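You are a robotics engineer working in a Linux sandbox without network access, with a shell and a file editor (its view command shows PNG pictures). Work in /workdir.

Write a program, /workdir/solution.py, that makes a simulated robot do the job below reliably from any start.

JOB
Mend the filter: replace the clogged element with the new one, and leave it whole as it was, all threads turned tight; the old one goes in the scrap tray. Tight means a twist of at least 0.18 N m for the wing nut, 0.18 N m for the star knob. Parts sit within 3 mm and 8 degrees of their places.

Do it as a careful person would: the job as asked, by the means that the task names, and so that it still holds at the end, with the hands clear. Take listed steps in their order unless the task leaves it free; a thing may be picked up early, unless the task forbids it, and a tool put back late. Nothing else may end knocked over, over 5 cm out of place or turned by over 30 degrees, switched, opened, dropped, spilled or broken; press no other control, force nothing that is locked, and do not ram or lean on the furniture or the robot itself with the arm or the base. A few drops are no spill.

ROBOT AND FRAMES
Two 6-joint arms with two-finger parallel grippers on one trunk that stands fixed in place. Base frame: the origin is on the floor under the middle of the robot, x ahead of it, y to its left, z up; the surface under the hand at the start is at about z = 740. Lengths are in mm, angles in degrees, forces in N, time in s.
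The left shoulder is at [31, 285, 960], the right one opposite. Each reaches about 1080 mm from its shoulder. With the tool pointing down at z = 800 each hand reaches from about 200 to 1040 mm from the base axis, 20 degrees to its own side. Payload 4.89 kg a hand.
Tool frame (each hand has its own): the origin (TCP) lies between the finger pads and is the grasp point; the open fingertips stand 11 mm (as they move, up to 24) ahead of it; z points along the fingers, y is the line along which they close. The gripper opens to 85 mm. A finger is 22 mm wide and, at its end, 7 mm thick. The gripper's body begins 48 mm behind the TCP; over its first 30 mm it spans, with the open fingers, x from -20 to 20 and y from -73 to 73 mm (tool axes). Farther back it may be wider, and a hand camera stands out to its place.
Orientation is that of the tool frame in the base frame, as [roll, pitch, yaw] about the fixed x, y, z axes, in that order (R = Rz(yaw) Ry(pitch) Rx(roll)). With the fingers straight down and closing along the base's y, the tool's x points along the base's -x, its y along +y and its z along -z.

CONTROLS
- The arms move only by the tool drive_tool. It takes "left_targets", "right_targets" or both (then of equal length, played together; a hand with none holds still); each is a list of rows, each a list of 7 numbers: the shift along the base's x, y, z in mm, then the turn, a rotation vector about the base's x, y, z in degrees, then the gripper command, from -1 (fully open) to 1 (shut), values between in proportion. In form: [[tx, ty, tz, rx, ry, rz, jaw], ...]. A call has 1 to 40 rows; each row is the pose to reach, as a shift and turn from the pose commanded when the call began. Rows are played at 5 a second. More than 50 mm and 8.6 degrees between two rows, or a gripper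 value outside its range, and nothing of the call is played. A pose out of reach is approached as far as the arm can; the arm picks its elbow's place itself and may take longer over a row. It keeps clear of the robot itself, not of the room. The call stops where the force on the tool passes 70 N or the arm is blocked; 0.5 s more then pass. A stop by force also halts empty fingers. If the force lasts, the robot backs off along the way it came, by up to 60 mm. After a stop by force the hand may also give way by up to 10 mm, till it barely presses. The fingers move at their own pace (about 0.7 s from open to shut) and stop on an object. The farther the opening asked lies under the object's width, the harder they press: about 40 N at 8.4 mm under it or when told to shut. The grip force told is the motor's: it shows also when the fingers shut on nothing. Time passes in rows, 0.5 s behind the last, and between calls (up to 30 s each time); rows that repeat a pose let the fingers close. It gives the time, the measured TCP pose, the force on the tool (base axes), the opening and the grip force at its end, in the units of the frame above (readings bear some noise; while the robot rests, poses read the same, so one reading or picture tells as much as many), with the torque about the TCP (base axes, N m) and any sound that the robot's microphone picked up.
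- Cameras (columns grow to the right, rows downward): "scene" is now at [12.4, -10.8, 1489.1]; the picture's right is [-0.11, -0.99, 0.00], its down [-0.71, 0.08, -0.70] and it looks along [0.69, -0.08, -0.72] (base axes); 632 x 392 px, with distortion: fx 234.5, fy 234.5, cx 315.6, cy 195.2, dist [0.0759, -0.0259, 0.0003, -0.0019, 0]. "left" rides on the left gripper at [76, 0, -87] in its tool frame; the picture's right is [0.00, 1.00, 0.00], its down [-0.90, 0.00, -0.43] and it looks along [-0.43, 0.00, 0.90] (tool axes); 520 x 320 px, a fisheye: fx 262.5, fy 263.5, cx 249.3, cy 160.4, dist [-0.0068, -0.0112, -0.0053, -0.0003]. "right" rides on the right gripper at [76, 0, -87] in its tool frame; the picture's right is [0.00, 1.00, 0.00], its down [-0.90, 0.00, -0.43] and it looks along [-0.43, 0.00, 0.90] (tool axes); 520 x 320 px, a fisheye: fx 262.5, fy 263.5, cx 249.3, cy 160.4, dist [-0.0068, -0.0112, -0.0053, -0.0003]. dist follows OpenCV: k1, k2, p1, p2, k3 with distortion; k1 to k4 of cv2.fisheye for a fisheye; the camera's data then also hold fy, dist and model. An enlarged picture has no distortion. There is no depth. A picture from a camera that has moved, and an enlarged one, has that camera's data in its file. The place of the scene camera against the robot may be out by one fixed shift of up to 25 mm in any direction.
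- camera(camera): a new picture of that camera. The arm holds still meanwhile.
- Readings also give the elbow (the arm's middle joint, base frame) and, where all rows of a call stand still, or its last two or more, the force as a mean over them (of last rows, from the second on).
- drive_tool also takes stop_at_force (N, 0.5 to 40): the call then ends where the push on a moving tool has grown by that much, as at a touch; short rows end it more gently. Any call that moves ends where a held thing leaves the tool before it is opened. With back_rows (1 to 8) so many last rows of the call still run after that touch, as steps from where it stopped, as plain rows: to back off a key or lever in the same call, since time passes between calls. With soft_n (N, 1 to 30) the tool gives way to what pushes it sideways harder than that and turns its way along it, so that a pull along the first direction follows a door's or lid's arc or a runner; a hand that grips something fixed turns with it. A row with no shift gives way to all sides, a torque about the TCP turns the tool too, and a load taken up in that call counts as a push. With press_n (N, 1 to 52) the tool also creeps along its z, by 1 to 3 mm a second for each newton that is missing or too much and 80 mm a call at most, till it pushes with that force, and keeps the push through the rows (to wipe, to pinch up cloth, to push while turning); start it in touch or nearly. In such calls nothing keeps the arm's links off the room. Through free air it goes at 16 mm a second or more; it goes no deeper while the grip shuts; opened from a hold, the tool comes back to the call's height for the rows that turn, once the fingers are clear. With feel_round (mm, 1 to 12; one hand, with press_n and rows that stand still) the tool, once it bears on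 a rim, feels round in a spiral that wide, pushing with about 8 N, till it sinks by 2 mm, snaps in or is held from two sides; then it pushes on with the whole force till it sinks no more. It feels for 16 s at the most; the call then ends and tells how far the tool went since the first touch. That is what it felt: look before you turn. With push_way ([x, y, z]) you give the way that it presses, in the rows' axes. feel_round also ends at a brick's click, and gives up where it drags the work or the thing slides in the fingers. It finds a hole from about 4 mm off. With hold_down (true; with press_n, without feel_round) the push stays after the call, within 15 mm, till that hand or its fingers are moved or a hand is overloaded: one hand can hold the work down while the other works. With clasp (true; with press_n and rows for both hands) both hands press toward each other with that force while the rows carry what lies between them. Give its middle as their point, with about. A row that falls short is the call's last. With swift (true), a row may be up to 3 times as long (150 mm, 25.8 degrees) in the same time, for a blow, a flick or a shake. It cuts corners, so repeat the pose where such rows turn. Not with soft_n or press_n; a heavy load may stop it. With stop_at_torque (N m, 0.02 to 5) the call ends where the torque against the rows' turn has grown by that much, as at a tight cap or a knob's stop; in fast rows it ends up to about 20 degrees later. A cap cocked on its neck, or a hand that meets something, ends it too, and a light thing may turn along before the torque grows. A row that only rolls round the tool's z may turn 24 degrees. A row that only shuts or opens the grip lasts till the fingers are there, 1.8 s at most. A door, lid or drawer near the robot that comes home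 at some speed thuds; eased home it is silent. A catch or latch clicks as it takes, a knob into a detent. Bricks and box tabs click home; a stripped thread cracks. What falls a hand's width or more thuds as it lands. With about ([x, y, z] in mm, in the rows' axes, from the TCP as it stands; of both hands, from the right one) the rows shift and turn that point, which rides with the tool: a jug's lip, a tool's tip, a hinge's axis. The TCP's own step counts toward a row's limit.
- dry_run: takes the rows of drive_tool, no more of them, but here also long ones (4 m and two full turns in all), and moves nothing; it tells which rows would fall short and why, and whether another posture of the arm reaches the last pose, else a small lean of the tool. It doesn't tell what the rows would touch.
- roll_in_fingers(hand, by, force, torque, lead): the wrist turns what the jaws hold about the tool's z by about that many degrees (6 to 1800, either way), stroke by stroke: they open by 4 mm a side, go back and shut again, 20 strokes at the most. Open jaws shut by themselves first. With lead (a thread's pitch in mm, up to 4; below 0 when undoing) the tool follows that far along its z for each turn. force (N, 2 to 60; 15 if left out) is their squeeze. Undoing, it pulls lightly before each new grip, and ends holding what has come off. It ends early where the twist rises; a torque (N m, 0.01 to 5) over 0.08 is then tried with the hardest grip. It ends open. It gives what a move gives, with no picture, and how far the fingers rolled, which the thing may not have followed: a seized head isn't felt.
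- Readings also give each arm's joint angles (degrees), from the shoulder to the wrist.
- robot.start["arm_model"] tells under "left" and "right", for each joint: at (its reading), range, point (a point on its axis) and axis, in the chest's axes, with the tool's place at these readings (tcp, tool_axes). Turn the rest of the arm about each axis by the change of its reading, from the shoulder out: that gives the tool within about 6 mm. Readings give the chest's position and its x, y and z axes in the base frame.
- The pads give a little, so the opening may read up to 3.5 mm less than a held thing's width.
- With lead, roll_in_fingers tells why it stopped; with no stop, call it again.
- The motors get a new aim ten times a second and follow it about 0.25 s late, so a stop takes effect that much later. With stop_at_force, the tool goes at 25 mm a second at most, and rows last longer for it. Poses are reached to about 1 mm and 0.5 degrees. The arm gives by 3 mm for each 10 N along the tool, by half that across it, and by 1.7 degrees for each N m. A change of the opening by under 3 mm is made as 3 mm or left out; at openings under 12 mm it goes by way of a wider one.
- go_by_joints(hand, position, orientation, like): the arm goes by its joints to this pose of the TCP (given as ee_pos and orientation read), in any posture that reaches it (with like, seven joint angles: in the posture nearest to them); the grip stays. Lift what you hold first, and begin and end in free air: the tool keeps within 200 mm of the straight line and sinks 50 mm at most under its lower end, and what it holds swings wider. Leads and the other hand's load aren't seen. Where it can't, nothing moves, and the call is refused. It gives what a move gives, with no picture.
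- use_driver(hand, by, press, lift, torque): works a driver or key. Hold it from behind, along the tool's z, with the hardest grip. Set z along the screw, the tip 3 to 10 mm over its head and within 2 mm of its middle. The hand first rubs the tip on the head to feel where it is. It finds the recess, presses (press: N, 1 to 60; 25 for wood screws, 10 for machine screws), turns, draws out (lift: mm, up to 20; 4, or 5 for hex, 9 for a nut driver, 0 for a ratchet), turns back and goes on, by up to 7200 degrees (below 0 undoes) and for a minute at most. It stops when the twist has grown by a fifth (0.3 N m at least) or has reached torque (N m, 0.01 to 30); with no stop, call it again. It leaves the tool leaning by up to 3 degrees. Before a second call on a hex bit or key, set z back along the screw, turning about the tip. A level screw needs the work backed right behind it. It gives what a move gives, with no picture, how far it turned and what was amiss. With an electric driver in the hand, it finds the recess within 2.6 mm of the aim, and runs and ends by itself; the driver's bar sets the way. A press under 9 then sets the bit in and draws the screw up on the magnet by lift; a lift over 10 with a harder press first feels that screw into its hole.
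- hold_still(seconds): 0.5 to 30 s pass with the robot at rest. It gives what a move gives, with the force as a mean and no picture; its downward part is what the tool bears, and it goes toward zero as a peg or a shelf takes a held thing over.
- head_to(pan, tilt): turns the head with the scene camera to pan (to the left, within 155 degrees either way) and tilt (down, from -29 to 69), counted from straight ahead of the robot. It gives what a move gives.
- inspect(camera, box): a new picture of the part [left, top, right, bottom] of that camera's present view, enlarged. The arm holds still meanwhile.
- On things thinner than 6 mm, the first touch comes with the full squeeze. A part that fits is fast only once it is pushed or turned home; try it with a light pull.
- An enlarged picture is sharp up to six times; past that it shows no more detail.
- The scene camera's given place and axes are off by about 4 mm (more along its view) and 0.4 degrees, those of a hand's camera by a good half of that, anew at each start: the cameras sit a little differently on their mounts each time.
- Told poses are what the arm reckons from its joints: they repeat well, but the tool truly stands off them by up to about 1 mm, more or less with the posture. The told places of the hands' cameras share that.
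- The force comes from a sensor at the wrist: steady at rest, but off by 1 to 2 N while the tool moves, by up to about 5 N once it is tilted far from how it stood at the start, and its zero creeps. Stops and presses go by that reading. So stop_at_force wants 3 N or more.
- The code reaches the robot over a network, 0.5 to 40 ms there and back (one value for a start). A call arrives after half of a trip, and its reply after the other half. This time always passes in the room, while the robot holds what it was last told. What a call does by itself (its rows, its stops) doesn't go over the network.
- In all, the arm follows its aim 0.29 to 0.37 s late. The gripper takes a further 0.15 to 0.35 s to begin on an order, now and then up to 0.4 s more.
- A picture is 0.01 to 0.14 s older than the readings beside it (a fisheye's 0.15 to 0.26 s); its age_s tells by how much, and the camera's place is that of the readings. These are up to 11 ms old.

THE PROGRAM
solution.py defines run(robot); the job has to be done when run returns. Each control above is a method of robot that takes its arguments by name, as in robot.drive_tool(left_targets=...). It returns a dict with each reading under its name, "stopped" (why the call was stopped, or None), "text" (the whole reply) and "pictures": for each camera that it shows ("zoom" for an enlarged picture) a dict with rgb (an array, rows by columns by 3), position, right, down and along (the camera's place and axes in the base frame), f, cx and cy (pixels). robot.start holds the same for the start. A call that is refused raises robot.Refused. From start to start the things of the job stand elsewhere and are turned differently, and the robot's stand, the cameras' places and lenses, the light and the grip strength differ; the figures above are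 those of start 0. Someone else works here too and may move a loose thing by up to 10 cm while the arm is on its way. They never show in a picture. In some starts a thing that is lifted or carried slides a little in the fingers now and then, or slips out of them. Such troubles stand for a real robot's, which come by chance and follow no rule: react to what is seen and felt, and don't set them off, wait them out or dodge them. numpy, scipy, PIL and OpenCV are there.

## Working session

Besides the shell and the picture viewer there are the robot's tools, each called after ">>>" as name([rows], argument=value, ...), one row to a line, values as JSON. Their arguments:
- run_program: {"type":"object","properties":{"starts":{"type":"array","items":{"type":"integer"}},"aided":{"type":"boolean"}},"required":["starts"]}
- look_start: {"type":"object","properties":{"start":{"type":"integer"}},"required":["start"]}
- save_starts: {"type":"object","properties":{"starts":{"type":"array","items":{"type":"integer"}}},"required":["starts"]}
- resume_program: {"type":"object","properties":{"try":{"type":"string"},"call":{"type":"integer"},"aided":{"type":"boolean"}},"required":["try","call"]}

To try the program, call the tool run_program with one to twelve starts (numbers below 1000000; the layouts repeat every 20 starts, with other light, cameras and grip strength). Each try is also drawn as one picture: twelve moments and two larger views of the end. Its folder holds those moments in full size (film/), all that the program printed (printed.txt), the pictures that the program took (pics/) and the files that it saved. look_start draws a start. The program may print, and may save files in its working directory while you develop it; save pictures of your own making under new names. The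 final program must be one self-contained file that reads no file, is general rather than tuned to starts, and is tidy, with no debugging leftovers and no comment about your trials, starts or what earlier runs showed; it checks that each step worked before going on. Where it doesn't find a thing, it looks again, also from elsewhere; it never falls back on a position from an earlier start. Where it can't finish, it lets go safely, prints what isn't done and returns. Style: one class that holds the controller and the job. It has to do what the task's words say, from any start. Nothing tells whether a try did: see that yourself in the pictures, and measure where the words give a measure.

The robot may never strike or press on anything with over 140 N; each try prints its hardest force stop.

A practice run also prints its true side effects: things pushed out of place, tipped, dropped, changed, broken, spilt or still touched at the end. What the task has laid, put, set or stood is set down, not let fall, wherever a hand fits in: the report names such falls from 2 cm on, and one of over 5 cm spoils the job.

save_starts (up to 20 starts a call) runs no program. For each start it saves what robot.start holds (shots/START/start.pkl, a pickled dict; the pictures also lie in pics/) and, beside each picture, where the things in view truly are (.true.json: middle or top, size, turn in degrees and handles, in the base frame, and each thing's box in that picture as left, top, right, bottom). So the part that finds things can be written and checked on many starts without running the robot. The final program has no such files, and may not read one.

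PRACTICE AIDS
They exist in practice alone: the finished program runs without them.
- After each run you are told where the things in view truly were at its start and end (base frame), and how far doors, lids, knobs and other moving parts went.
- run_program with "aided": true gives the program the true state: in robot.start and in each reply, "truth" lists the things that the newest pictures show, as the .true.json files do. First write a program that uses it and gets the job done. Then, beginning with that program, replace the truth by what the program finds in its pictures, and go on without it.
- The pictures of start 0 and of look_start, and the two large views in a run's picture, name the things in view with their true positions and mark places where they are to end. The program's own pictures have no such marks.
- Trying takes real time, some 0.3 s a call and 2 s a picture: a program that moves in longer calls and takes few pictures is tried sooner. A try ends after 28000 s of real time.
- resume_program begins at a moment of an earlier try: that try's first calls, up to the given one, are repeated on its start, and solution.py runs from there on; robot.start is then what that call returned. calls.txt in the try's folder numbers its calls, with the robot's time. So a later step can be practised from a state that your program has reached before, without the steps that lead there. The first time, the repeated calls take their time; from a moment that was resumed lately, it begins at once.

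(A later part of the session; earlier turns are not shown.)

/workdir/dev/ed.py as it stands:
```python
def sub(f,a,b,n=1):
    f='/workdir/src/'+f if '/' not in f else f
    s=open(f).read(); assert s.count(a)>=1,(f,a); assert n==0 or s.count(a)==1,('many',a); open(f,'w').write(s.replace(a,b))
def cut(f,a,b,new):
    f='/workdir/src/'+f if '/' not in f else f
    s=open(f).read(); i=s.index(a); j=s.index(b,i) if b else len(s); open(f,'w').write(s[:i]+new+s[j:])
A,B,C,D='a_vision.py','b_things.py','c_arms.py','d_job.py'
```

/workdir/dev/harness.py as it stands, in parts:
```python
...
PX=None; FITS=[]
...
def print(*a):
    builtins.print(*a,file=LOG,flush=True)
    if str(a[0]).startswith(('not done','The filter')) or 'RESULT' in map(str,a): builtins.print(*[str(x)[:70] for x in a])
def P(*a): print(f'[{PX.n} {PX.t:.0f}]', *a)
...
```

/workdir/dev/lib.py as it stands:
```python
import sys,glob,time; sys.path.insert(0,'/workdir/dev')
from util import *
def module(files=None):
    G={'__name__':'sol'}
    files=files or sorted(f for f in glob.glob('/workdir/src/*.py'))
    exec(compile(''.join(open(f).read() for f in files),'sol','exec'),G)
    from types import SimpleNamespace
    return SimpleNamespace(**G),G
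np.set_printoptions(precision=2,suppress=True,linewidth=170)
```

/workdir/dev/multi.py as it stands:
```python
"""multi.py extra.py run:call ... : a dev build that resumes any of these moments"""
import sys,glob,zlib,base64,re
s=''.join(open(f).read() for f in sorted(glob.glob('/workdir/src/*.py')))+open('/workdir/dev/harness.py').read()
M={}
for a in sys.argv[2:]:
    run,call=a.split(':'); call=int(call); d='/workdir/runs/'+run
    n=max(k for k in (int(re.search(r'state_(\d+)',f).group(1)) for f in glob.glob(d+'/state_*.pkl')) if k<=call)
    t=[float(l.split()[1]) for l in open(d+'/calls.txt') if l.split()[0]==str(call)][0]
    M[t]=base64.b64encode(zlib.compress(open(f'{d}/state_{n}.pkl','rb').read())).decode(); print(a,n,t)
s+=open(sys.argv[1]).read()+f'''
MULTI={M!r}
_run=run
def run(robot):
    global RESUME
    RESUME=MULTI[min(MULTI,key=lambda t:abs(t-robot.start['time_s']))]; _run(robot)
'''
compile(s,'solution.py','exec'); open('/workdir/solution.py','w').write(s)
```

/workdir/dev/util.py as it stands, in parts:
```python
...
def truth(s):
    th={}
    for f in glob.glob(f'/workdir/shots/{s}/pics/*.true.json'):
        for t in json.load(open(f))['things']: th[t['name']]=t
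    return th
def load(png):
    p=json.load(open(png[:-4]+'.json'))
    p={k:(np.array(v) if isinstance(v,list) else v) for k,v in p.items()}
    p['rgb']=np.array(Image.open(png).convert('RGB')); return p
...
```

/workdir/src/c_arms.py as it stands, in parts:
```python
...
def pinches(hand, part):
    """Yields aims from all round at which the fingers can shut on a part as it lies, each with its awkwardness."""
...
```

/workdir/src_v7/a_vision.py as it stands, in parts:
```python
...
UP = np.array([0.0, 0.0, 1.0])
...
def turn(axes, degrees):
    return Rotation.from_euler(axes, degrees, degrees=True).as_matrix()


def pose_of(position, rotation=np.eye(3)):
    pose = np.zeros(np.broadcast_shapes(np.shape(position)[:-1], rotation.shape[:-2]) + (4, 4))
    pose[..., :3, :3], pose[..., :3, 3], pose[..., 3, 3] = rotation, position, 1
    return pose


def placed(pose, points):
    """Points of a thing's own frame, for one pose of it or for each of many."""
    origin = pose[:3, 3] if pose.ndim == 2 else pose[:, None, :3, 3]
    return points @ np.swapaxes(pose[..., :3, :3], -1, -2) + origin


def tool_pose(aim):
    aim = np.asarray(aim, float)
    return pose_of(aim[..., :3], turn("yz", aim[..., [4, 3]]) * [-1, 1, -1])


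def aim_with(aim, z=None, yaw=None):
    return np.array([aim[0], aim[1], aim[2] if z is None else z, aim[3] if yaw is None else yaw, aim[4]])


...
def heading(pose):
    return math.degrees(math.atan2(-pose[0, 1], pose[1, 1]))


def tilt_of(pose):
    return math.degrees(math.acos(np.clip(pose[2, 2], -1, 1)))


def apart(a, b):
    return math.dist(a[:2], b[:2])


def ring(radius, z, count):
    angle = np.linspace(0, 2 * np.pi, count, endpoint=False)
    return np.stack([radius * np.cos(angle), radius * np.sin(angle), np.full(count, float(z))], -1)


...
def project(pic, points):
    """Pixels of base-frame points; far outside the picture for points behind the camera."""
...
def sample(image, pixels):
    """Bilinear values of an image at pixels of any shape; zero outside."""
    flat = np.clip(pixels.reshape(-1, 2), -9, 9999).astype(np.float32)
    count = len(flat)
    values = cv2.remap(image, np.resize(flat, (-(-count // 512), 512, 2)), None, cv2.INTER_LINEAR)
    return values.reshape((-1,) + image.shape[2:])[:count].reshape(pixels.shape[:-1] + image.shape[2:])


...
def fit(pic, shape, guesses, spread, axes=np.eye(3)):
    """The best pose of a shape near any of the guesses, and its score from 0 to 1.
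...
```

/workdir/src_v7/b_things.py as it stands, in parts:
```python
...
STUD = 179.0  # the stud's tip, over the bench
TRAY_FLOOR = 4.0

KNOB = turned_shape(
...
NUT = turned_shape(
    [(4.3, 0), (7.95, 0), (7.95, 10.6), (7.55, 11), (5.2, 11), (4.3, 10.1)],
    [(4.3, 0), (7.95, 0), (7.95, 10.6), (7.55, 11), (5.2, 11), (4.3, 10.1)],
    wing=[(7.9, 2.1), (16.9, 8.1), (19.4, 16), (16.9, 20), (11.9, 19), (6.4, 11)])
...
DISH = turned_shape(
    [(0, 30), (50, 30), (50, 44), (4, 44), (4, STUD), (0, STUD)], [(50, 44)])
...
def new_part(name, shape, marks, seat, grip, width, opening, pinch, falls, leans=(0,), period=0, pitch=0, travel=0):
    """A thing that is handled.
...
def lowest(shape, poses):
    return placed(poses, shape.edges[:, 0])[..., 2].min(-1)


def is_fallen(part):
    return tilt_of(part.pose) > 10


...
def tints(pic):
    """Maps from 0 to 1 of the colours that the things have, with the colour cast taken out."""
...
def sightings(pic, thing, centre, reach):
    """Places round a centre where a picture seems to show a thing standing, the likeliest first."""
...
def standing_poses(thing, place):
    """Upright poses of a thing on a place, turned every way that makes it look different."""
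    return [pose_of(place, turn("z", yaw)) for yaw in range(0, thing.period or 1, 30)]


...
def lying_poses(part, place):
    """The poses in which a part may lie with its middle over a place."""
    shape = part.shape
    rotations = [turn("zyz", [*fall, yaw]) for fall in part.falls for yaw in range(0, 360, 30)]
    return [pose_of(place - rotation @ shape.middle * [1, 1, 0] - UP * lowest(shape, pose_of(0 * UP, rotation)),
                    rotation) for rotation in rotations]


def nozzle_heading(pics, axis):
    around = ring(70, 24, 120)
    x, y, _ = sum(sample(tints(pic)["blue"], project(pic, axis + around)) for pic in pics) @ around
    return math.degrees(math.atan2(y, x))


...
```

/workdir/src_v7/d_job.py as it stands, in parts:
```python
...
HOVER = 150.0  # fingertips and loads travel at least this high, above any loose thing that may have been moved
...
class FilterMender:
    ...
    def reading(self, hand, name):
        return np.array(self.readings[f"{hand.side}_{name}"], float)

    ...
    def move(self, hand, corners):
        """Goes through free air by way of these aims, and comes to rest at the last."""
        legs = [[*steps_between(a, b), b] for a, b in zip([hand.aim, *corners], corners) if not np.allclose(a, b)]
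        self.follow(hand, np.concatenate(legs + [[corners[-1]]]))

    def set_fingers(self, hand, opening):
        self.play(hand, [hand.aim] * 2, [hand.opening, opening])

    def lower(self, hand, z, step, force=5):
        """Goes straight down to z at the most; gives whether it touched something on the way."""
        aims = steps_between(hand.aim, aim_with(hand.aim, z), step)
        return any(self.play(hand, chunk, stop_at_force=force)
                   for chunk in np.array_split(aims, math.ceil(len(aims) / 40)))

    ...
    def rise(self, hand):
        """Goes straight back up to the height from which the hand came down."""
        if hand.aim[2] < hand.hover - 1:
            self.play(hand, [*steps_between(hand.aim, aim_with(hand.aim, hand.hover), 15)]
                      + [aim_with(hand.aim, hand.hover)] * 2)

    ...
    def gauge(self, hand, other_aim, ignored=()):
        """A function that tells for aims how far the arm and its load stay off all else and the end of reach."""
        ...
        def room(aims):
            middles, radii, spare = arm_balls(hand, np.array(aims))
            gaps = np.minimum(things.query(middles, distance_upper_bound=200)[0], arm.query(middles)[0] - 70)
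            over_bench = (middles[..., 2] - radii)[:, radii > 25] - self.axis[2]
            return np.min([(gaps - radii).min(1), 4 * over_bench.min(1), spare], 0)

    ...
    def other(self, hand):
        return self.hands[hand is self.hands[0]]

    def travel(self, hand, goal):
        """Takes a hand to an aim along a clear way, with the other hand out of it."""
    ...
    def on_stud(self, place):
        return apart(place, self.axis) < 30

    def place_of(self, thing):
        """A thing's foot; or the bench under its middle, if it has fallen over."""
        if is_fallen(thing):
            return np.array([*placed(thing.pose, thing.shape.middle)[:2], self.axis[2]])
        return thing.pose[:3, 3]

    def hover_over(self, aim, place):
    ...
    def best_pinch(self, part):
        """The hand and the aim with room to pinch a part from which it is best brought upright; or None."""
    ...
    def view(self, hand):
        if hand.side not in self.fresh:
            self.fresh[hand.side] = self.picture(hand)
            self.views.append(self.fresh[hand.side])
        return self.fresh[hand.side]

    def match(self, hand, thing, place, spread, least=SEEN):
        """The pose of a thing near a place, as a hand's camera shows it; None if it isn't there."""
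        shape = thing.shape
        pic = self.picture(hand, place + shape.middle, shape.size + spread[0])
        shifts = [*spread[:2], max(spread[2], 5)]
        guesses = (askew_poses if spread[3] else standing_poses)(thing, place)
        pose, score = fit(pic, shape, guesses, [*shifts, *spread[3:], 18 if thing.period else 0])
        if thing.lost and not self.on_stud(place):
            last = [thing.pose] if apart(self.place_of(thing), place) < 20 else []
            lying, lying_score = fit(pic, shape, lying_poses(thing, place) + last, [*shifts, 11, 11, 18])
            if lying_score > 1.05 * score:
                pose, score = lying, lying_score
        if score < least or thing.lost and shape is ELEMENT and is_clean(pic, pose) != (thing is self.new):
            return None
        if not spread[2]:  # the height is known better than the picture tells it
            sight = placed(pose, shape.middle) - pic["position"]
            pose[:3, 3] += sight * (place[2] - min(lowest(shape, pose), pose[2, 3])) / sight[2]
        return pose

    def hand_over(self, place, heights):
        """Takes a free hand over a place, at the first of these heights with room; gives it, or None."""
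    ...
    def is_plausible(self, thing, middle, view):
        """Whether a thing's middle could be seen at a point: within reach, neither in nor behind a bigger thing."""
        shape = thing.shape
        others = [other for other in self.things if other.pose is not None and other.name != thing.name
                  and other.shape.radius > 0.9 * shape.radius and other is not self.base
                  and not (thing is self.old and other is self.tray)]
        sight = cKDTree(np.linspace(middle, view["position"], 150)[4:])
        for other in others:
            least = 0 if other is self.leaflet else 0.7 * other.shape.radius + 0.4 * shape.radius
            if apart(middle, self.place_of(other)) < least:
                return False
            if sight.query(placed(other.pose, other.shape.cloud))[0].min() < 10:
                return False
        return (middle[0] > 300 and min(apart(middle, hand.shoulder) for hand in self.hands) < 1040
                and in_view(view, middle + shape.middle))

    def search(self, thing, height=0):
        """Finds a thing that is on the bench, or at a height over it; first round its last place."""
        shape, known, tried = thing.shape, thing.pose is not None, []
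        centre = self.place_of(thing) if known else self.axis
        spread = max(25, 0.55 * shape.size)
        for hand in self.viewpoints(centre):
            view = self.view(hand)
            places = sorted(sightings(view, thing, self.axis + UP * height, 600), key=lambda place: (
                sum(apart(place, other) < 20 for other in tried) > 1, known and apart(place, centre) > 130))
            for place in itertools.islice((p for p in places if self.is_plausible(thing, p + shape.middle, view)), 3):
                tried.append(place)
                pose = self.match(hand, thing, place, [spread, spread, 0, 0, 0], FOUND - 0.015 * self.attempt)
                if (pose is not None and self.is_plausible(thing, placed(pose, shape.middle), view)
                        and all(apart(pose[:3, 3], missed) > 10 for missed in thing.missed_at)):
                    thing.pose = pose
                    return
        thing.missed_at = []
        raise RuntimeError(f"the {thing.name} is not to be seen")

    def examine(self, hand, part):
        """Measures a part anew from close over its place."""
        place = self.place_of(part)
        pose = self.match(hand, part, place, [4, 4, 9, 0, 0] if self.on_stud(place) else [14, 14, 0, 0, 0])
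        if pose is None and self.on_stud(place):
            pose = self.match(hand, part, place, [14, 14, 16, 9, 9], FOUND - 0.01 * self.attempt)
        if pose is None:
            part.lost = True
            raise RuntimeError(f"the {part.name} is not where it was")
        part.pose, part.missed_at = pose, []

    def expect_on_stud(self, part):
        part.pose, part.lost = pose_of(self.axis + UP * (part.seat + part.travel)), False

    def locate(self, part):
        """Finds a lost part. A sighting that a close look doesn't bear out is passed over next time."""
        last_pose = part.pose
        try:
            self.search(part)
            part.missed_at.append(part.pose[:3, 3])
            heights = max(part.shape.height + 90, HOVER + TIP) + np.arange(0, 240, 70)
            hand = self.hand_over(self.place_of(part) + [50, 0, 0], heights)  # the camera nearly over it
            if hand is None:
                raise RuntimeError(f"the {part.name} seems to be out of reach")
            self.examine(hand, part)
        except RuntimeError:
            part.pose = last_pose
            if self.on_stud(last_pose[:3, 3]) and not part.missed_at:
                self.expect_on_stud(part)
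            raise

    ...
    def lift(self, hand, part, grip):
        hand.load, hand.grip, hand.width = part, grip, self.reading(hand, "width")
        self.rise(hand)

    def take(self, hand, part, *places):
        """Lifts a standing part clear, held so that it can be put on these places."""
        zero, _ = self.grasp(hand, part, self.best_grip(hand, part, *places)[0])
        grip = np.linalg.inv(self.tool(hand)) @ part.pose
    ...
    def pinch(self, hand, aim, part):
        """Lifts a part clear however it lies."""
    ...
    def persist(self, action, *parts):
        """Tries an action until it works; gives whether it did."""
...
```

View /workdir/pics/dish167.png

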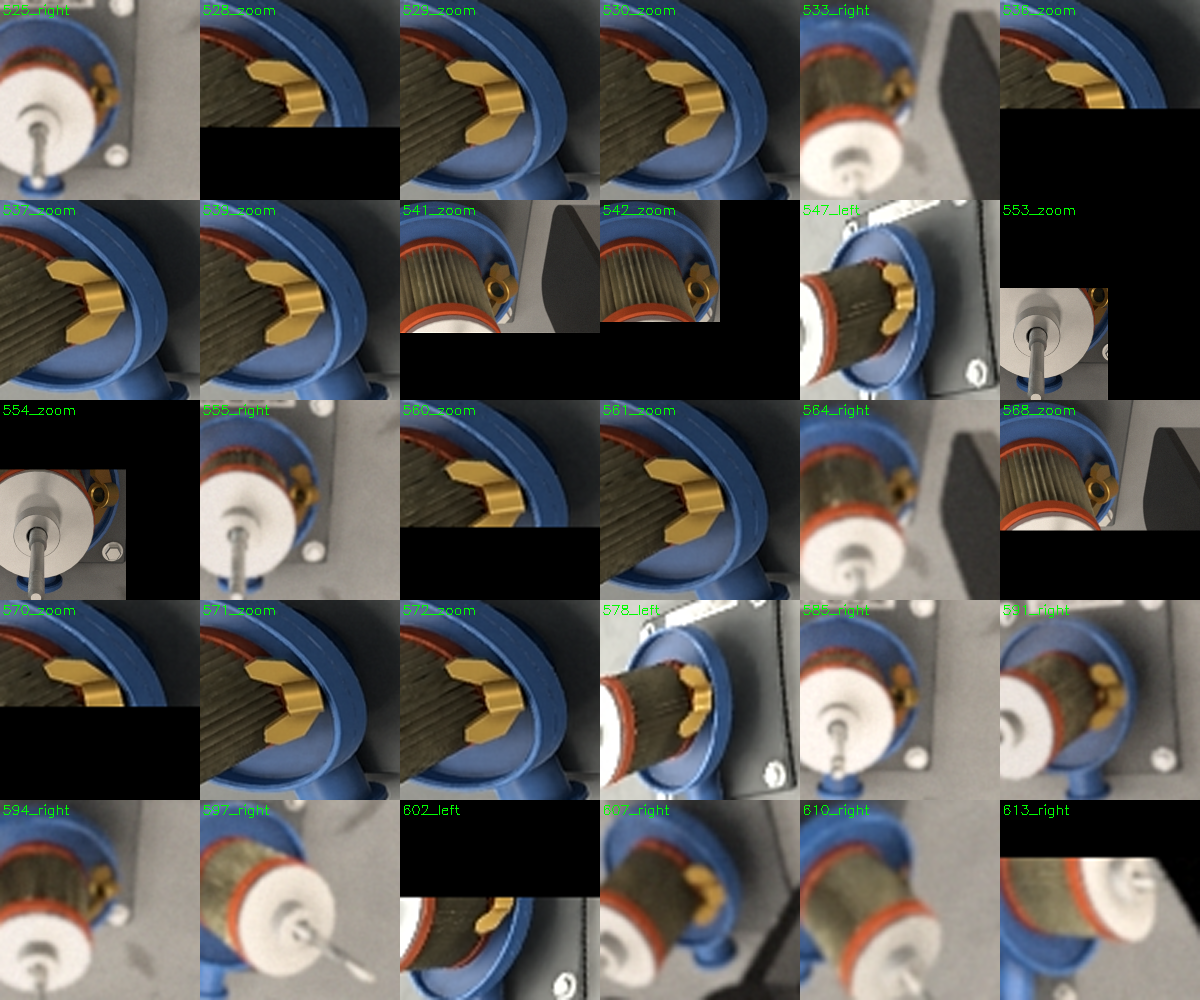

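```bash
cd /workdir && python3 - <<'EOF'
import sys; sys.path.insert(0,'dev')
from ed import *
sub(B,'TRAY_FLOOR = 4.0\n','DISH_FLOOR, TRAY_FLOOR = 41.0, 4.0\n')
sub(D,'''    def place_of(self, thing):
        """A thing's foot; or the bench under its middle, if it has fallen over."""
        if is_fallen(thing):
            return np.array([*placed(thing.pose, thing.shape.middle)[:2], self.axis[2]])
        return thing.pose[:3, 3]
''','''    def in_dish(self, place):
        """Whether a place is in the gap round the element, where a dropped wing nut may lodge."""
        return (not self.on_stud(place) and apart(place, self.axis) < DISH.radius
                and place[2] > self.axis[2] + DISH_FLOOR - 1)

    def place_of(self, thing):
        """A thing's foot; or the ground under its middle, if it has fallen over."""
        if is_fallen(thing):
            middle = placed(thing.pose, thing.shape.middle)
            return np.array([*middle[:2], self.axis[2] + DISH_FLOOR * self.in_dish(middle)])
        return thing.pose[:3, 3]
''')
sub(D,'''                  and not (thing is self.old and other is self.tray)]
''','''                  and not (thing is self.old and other is self.tray)
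                  and not (thing is self.nut and other is self.dish and self.in_dish(middle))]
''')
sub(D,'''            places = sorted(sightings(view, thing, self.axis + UP * height, 600), key=lambda place: (
                sum(apart(place, other) < 20 for other in tried) > 1, known and apart(place, centre) > 130))
''','''            lodged = sightings(view, thing, self.axis + UP * DISH_FLOOR, 120) if thing is self.nut else []
            places = [*filter(self.in_dish, lodged), *sightings(view, thing, self.axis + UP * height, 600)]
            places.sort(key=lambda place: (sum(apart(place, other) < 20 for other in tried) > 1,
                                           known and apart(place, centre) > 130))
''')
sub(D,'''            hand = self.hand_over(self.place_of(part) + [50, 0, 0], heights)  # the camera nearly over it
''','''            place = self.place_of(part)
            aside = (place - self.axis) * self.in_dish(place)  # to look past the element
            hand = self.hand_over(place + aside + [50, 0, 0], heights)  # the camera nearly over it
''')
sub(D,'''        hand.load, hand.grip, hand.width = part, grip, self.reading(hand, "width")
        self.rise(hand)
''','''        hand.load, hand.grip, hand.width = part, grip, self.reading(hand, "width")
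        place = self.place_of(part)
        if self.in_dish(place):  # up and away from the element's side
            self.move(hand, [hand.aim + [*(place - self.axis) * [0.2, 0.2, 0.3], 0, 0]])
        self.rise(hand)
''')
EOF
cat > dev/t_dish.py <<'EOF'
import sys; sys.path.insert(0,'dev')
from lib import *
m,G=module()
d='runs/063_start167/pics/'
axis=np.array([670,-130,740.]); nut=np.array([669,-94,793.])
from types import SimpleNamespace
part=m.new_part("wing nut", m.NUT, [("yellow", 10, 12)], seat=120, grip=25.7, width=16, opening=50,pinch=(14, 58), falls=[(90, 124), (72, 90), (108, 90), (90, 179)],period=180, pitch=1.25, travel=7.2)
for n in (525,526,533,535,547,555,557,564,569,578,580,585,591,594,597,607):
    p=load(glob.glob(d+f'{n}_*.png')[0])
    s=m.sightings(p,part,axis+m.UP*41,120)
    print(n,p['position']-axis,[ (q-axis) for q in s if 30<=m.apart(q,axis)<50])
for n in (529,537,541,561,568,571):
    p=load(d+f'{n}_zoom.png'); place=np.array([672,-92,781.])
    out=[]
    for name,g,sp in (('stand',m.standing_poses(part,place),[25,25,5,0,0,18]),('stand tilt',m.standing_poses(part,place),[25,25,5,11,11,18]),('lying',m.lying_poses(part,place),[25,25,5,11,11,18])):
        pose,sc=m.fit(p,m.NUT,g,sp)
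        print(n,name,round(sc,2),m.placed(pose,m.NUT.middle)-nut,round(m.tilt_of(pose)),round(m.heading(pose)),round(m.lowest(m.NUT,pose)-740,1))
EOF
python3 dev/t_dish.py; ls -d runs/*/ | while read d; do n=$(ls $d | grep -c state_); [ $n -ge 12 ] && echo -n "$d($n) "; done | tail -c 1500
```

```text
525 [-74.3   3.3 341. ] [array([-8., 36., 41.])]
526 [-265.6  578.5  536.2] [array([-8., 32., 41.]), array([ -8., -32.,  41.])]
533 [-264.8  -67.5  366.5] [array([-8., 32., 41.])]
535 [-265.6  578.6  536.2] [array([-8., 32., 41.]), array([ -8., -32.,  41.])]
547 [  1.7 357.3 367.4] [array([-4., 36., 41.]), array([-20., -24.,  41.])]
555 [-76.1   2.3 309.5] [array([-8., 36., 41.])]
557 [-265.8  579.6  536.4] [array([-8., 32., 41.]), array([ -8., -32.,  41.])]
564 [-250.6  -64.3  366.7] [array([-8., 32., 41.])]
569 [-265.9  579.3  536.5] [array([ -8., -32.,  41.])]
578 [  1.9 354.3 367.8] [array([-4., 36., 41.])]
580 [-265.7 -318.4  537.1] []
585 [-76.6   2.2 366.5] [array([-4., 40., 41.])]
591 [-76.5 172.4 366.9] []
594 [-245.7    1.6  366.4] [array([-4., 32., 41.])]
597 [ -76.2 -168.6  366.8] []
607 [-245.6  296.7  366.7] [array([-12.,  44.,  41.])]
529 stand 0.4 [ -9.07 -17.38  -7.51] 0 96 35.5
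529 stand tilt 0.41 [-12.94 -11.95  -5.11] 22 -19 35.7
529 lying 0.47 [ 12.13 -21.04  -3.28] 100 28 33.2
537 stand 0.38 [-2.65  3.26  0.43] 0 15 43.4
537 stand tilt 0.37 [-11.03 -15.84  -7.54] 20 63 33.4
537 lying 0.47 [ 11.16 -19.45  -1.75] 100 28 34.7
541 stand 0.32 [-6.04 -0.61 -0.98] 0 166 42.0
541 stand tilt 0.4 [-2.56 -1.71 -5.96] 20 156 34.9
541 lying 0.27 [ -9.79 -30.31  -4.2 ] 91 -72 40.9
561 stand 0.39 [ -8.3  -18.91  -9.09] 0 96 33.9
561 stand tilt 0.39 [ -9.9  -17.96  -9.78] 21 74 31.0
561 lying 0.47 [ 15.56 -28.08  -9.72] 100 28 26.7
568 stand 0.32 [-5.26  0.4  -1.9 ] 0 171 41.1
568 stand tilt 0.37 [-4.85 -2.25 -2.88] 19 155 38.1
568 lying 0.36 [-10.48   0.86  -3.98] 90 -69 40.3
571 stand 0.37 [-3.9   4.97  2.01] 0 17 45.0
571 stand tilt 0.38 [-13.43  -9.35  -3.39] 26 17 37.1
571 lying 0.45 [ 14.35 -26.44  -8.22] 101 28 28.4
runs/015_start14/(13) runs/019_start1/(13) runs/019_start12/(13) runs/019_start2/(13) runs/019_start3/(13) runs/019_start4/(12) runs/019_start9/(13) runs/028_start10/(14) runs/028_start11/(13) runs/028_start15/(14) runs/028_start18/(14) runs/028_start19/(14) runs/028_start5/(14) runs/028_start6/(14) runs/028_start8/(14) runs/042_start1/(14) runs/042_start2/(14) runs/042_start3/(14) runs/044_start7/(14) runs/045_start10/(14) runs/045_start11/(14) runs/045_start13/(14) runs/045_start15/(14) runs/045_start16/(14) runs/045_start17/(14) runs/045_start18/(14) runs/045_start19/(14) runs/045_start5/(14) runs/045_start6/(14) runs/045_start8/(14) runs/046_start12/(17) runs/046_start8/(17) runs/047_start1/(17) runs/047_start14/(15) runs/053_start20/(14) runs/053_start23/(14) runs/053_start24/(14) runs/053_start25/(14) runs/053_start26/(14) runs/053_start29/(14) runs/053_start30/(14) runs/053_start31/(14) runs/053_start35/(14) 
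```

```bash
cd /workdir && python3 - <<'EOF'
import sys; sys.path.insert(0,'dev')
from ed import *
sub(B,'''def nozzle_heading(''','''def lodged_pose(pic, floor):
    """The wing nut's rough pose in the gap round the element, told by its colour; None if it isn't there."""
    outward = ring(1, 0, 120)
    band = floor + 9 * UP + np.multiply.outer([35, 38, 41, 44], outward)
    rays = pic["position"] - band[1]
    unhidden = (outward * rays).sum(1) > -0.1 * rays[:, 2]
    way = (sample(tints(pic)["yellow"], project(pic, band)).mean(0) * unhidden) @ outward
    if np.linalg.norm(way) < 3:
        return None
    return pose_of(floor + 39 * way / np.linalg.norm(way), turn("z", math.degrees(math.atan2(way[1], way[0])) + 90))


def nozzle_heading(''')
sub(D,'''        shifts = [*spread[:2], max(spread[2], 5)]
''','''        if thing is self.nut and self.in_dish(place):
            return lodged_pose(pic, self.axis + UP * DISH_FLOOR)
        shifts = [*spread[:2], max(spread[2], 5)]
''')
sub(D,'''    def place_of(self, thing):
        """A thing's foot; or the ground under its middle, if it has fallen over."""
        if is_fallen(thing):
            middle = placed(thing.pose, thing.shape.middle)
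            return np.array([*middle[:2], self.axis[2] + DISH_FLOOR * self.in_dish(middle)])
        return thing.pose[:3, 3]
''','''    def place_of(self, thing):
        """A thing's foot; or the bench under its middle, if it has fallen over."""
        if is_fallen(thing):
            return np.array([*placed(thing.pose, thing.shape.middle)[:2], self.axis[2]])
        return thing.pose[:3, 3]
''')
EOF
cat > dev/t_dish.py <<'EOF'
import sys; sys.path.insert(0,'dev')
from lib import *
m,G=module()
import inspect
def strength(pic,floor):
    outward=m.ring(1,0,120); band=floor+9*m.UP+np.multiply.outer([35,38,41,44],outward)
    rays=pic['position']-band[1]; un=(outward*rays).sum(1)>-0.1*rays[:,2]
    way=(m.sample(m.tints(pic)['yellow'],m.project(pic,band)).mean(0)*un)@outward
    return np.linalg.norm(way), np.degrees(np.arctan2(way[1],way[0]))
d='runs/063_start167/pics/'
floor=np.array([670,-130,781.])
print('with nut (azimuth 92)')
for n in (525,526,529,533,537,541,547,554,555,561,564,568,571,578,585,591,594,607):
    p=load(glob.glob(d+f'{n}_*.png')[0]); print(n,p['position']-floor,'%.1f %.0f'%strength(p,floor))
print('without')
for run,ax in (('063_start160',(620,-130)),('063_start171',(620,20)),('063_start174',(830,80)),('063_start166',(670,20)),('063_start179',(670,20)),('063_start165',(670,20)),('063_start168',(620,-130))):
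    floor=np.array([*ax,781.]); out=[]
    for f in sorted(glob.glob(f'runs/{run}/pics/*.png')):
        n=int(f.split('/')[-1][:3])
        if n<150 or 'scene' in f: continue
        p=load(f); px=m.project(p,floor); H,W=p['rgb'].shape[:2]
        if 0<px[0]<W and 0<px[1]<H:
            s=strength(p,floor)[0]
            if s>1: out.append(f"{f.split('/')[-1][:-4]}:{s:.1f}")
    print(run,out)
EOF
python3 dev/t_dish.py; grep STEP runs/053_start26/log.txt runs/053_start29/log.txt runs/053_start20/log.txt | grep -i "nut\|hood"
```

```text
with nut (azimuth 92)
525 [-74.3   3.3 300. ] 6.7 107
526 [-265.6  578.5  495.2] 9.3 102
529 [-265.6  578.5  495.2] 10.1 98
533 [-264.8  -67.5  325.5] 4.9 117
537 [-265.6  578.6  495.2] 10.0 99
541 [-264.7  -67.5  325.5] 5.5 116
547 [  1.7 357.3 326.4] 11.0 103
554 [-76.1   2.3 268.5] 4.4 108
555 [-76.1   2.3 268.5] 6.2 110
561 [-265.8  579.6  495.4] 10.4 99
564 [-250.6  -64.3  325.7] 4.8 115
568 [-250.7  -64.4  325.7] 5.6 116
571 [-265.9  579.3  495.5] 10.2 99
578 [  1.9 354.3 326.8] 10.4 102
585 [-76.6   2.2 325.5] 5.2 105
591 [-76.5 172.4 325.9] 15.8 98
594 [-245.7    1.6  325.4] 10.2 108
607 [-245.6  296.7  325.7] 15.5 100
without
063_start160 ['715_zoom:4.5', '720_zoom:6.9', '721_right:8.3', '812_right:14.7', '813_zoom:8.2']
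063_start171 ['272_zoom:5.4', '565_zoom:3.9', '570_zoom:6.3', '571_right:9.9', '662_right:11.3', '663_zoom:8.9']
063_start174 ['162_zoom:2.3', '170_zoom:2.0', '601_zoom:2.8', '602_left:6.7', '690_left:9.1', '691_zoom:4.7']
063_start166 ['591_zoom:4.6', '596_zoom:6.8', '597_right:6.3', '684_right:11.5', '685_zoom:7.7']
063_start179 ['676_zoom:3.6', '681_zoom:7.0', '682_right:10.2', '769_right:13.9', '770_zoom:9.0']
063_start165 ['652_zoom:1.7', '657_zoom:9.3', '658_right:15.6', '743_right:13.2', '744_zoom:8.0']
063_start168 ['611_zoom:3.5', '616_zoom:7.7', '617_right:7.4', '704_right:15.7', '705_zoom:9.6', '709_zoom:7.5']
runs/053_start26/log.txt:[122 174] STEP remove hood
runs/053_start26/log.txt:[166 241] STEP remove wing nut
runs/053_start26/log.txt:[390 552] STEP install wing nut
runs/053_start26/log.txt:[517 795] STEP install hood
runs/053_start29/log.txt:[127 189] STEP remove hood
runs/053_start29/log.txt:[153 230] STEP remove wing nut
runs/053_start29/log.txt:[453 729] STEP install wing nut
runs/053_start29/log.txt:[679 1286] STEP install hood
runs/053_start20/log.txt:[121 183] STEP remove hood
runs/053_start20/log.txt:[147 223] STEP remove wing nut
runs/053_start20/log.txt:[606 1141] STEP install wing nut
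runs/053_start20/log.txt:[719 1361] STEP install hood
```

```bash
cd /workdir && cat > dev/x_dish.py <<'EOF'
class Stop(Exception): pass
def inject(m, az, dlean, high):
    nut=m.nut; keep=nut.pose
    out=turn('z',az)[:,0]
    nut.pose=pose_of(m.axis+UP*DISH_FLOOR+40*out, turn('z',az+90))
    r=m.best_pinch(nut); nut.pose=keep
    if not r: P('RESULT no pinch at',az); return False
    hand,T=r
    hand.opening=58; room=m.gauge(hand,m.other(hand).rest,[nut])
    opts=[a for a,w in pinches(hand,nut) if abs(tool_pose(a)[:3,1]@keep[:3,0])>0.99 and room([a,aim_with(a,a[2]+HOVER)]).min()>2]
    a=min(opts,key=lambda a:abs(a[4]-T[4]-dlean)+0.1*a[2])
    m.pinch(hand,a,nut)
    T=T+[*(3*out),0,0]
    m.travel(hand,aim_with(T,T[2]+HOVER)); m.lower(hand,T[2]+high,5,force=9)
    m.set_fingers(hand,56); hand.load=None; m.rise(hand); m.view(hand)
    t=PX.truth.get('wing nut'); P('INJECTED',az,dlean,high, t and (np.array(t['centre'])-m.axis, t['tilt'], t['yaw'], t['at']))
    m.expect_on_stud(nut); m.upset=True
    return True
def EXTRA(m):
    for h in m.hands: h.opening=min(85,m.reading(h,'width'))
    m.count=99; m.skip=0
    installing=not m.on_stud(m.nut.pose[:3,3])
    if not installing: m.persist(m.remove,m.nut)
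    cases=[(90,0,10),(200,45,25),(-10,30,40),(-100,60,15)] if installing else [(0,0,12),(150,45,25),(-80,30,45),(60,60,15)]
    for c in cases:
        try:
            m.locate(m.nut)
            if not inject(m,*c): continue
        except Exception as e: P('RESULT inject failed',e); m.upset=True; m.persist(m.remove,m.nut); continue
        t=PX.t; ok=m.persist(m.remove,m.nut); P('RESULT',c,ok,m.attempt,round(PX.t-t))
        if not ok: break
    m.persist(m.withdraw)
EOF
python3 dev/multi.py dev/x_dish.py 053_start26:390 053_start29:153 053_start20:147
```

```text
053_start26:390 390 552.1
053_start29:153 153 230.1
053_start20:147 147 223.3
```

>>> resume_program(try="053_start29", call=153, aided=true)

```text
start 29: the program ran to its end; ended at 1390 s after 578 calls; force stops 0; side effects: none; picture: runs/064_start29/film.png
truly, at the start (base frame, mm): new element middle [818.0, 309.0, 772.0], turned 63.0 degrees; filter hood middle [780.0, 30.0, 843.0], turned 90.0 degrees; star knob middle [780.0, 30.0, 919.0], turned 90.0 degrees; scrap top [700.0, -330.0, 744.0], turned 90.0 degrees; leaflet middle [542.0, 291.0, 873.0], turned 92.0 degrees
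truly, at the end (base frame, mm): new element middle [824.0, 315.0, 772.0], turned 53.0 degrees; retaining plate middle [780.0, 30.0, 849.0], turned 90.0 degrees; filter hood middle [564.0, -50.0, 803.0], turned 150.0 degrees; wing nut middle [680.0, -144.0, 750.0], turned 15.0 degrees; star knob middle [750.0, 198.0, 753.0], turned 180.0 degrees; clogged element middle [780.0, 31.0, 812.0], turned 87.0 degrees; scrap top [700.0, -330.0, 744.0], turned 90.0 degrees; leaflet middle [542.0, 291.0, 873.0], turned 92.0 degrees
[443 761] RESULT (150, 45, 25) True 3 324
[635 1194] RESULT (-80, 30, 45) True 3 394
```

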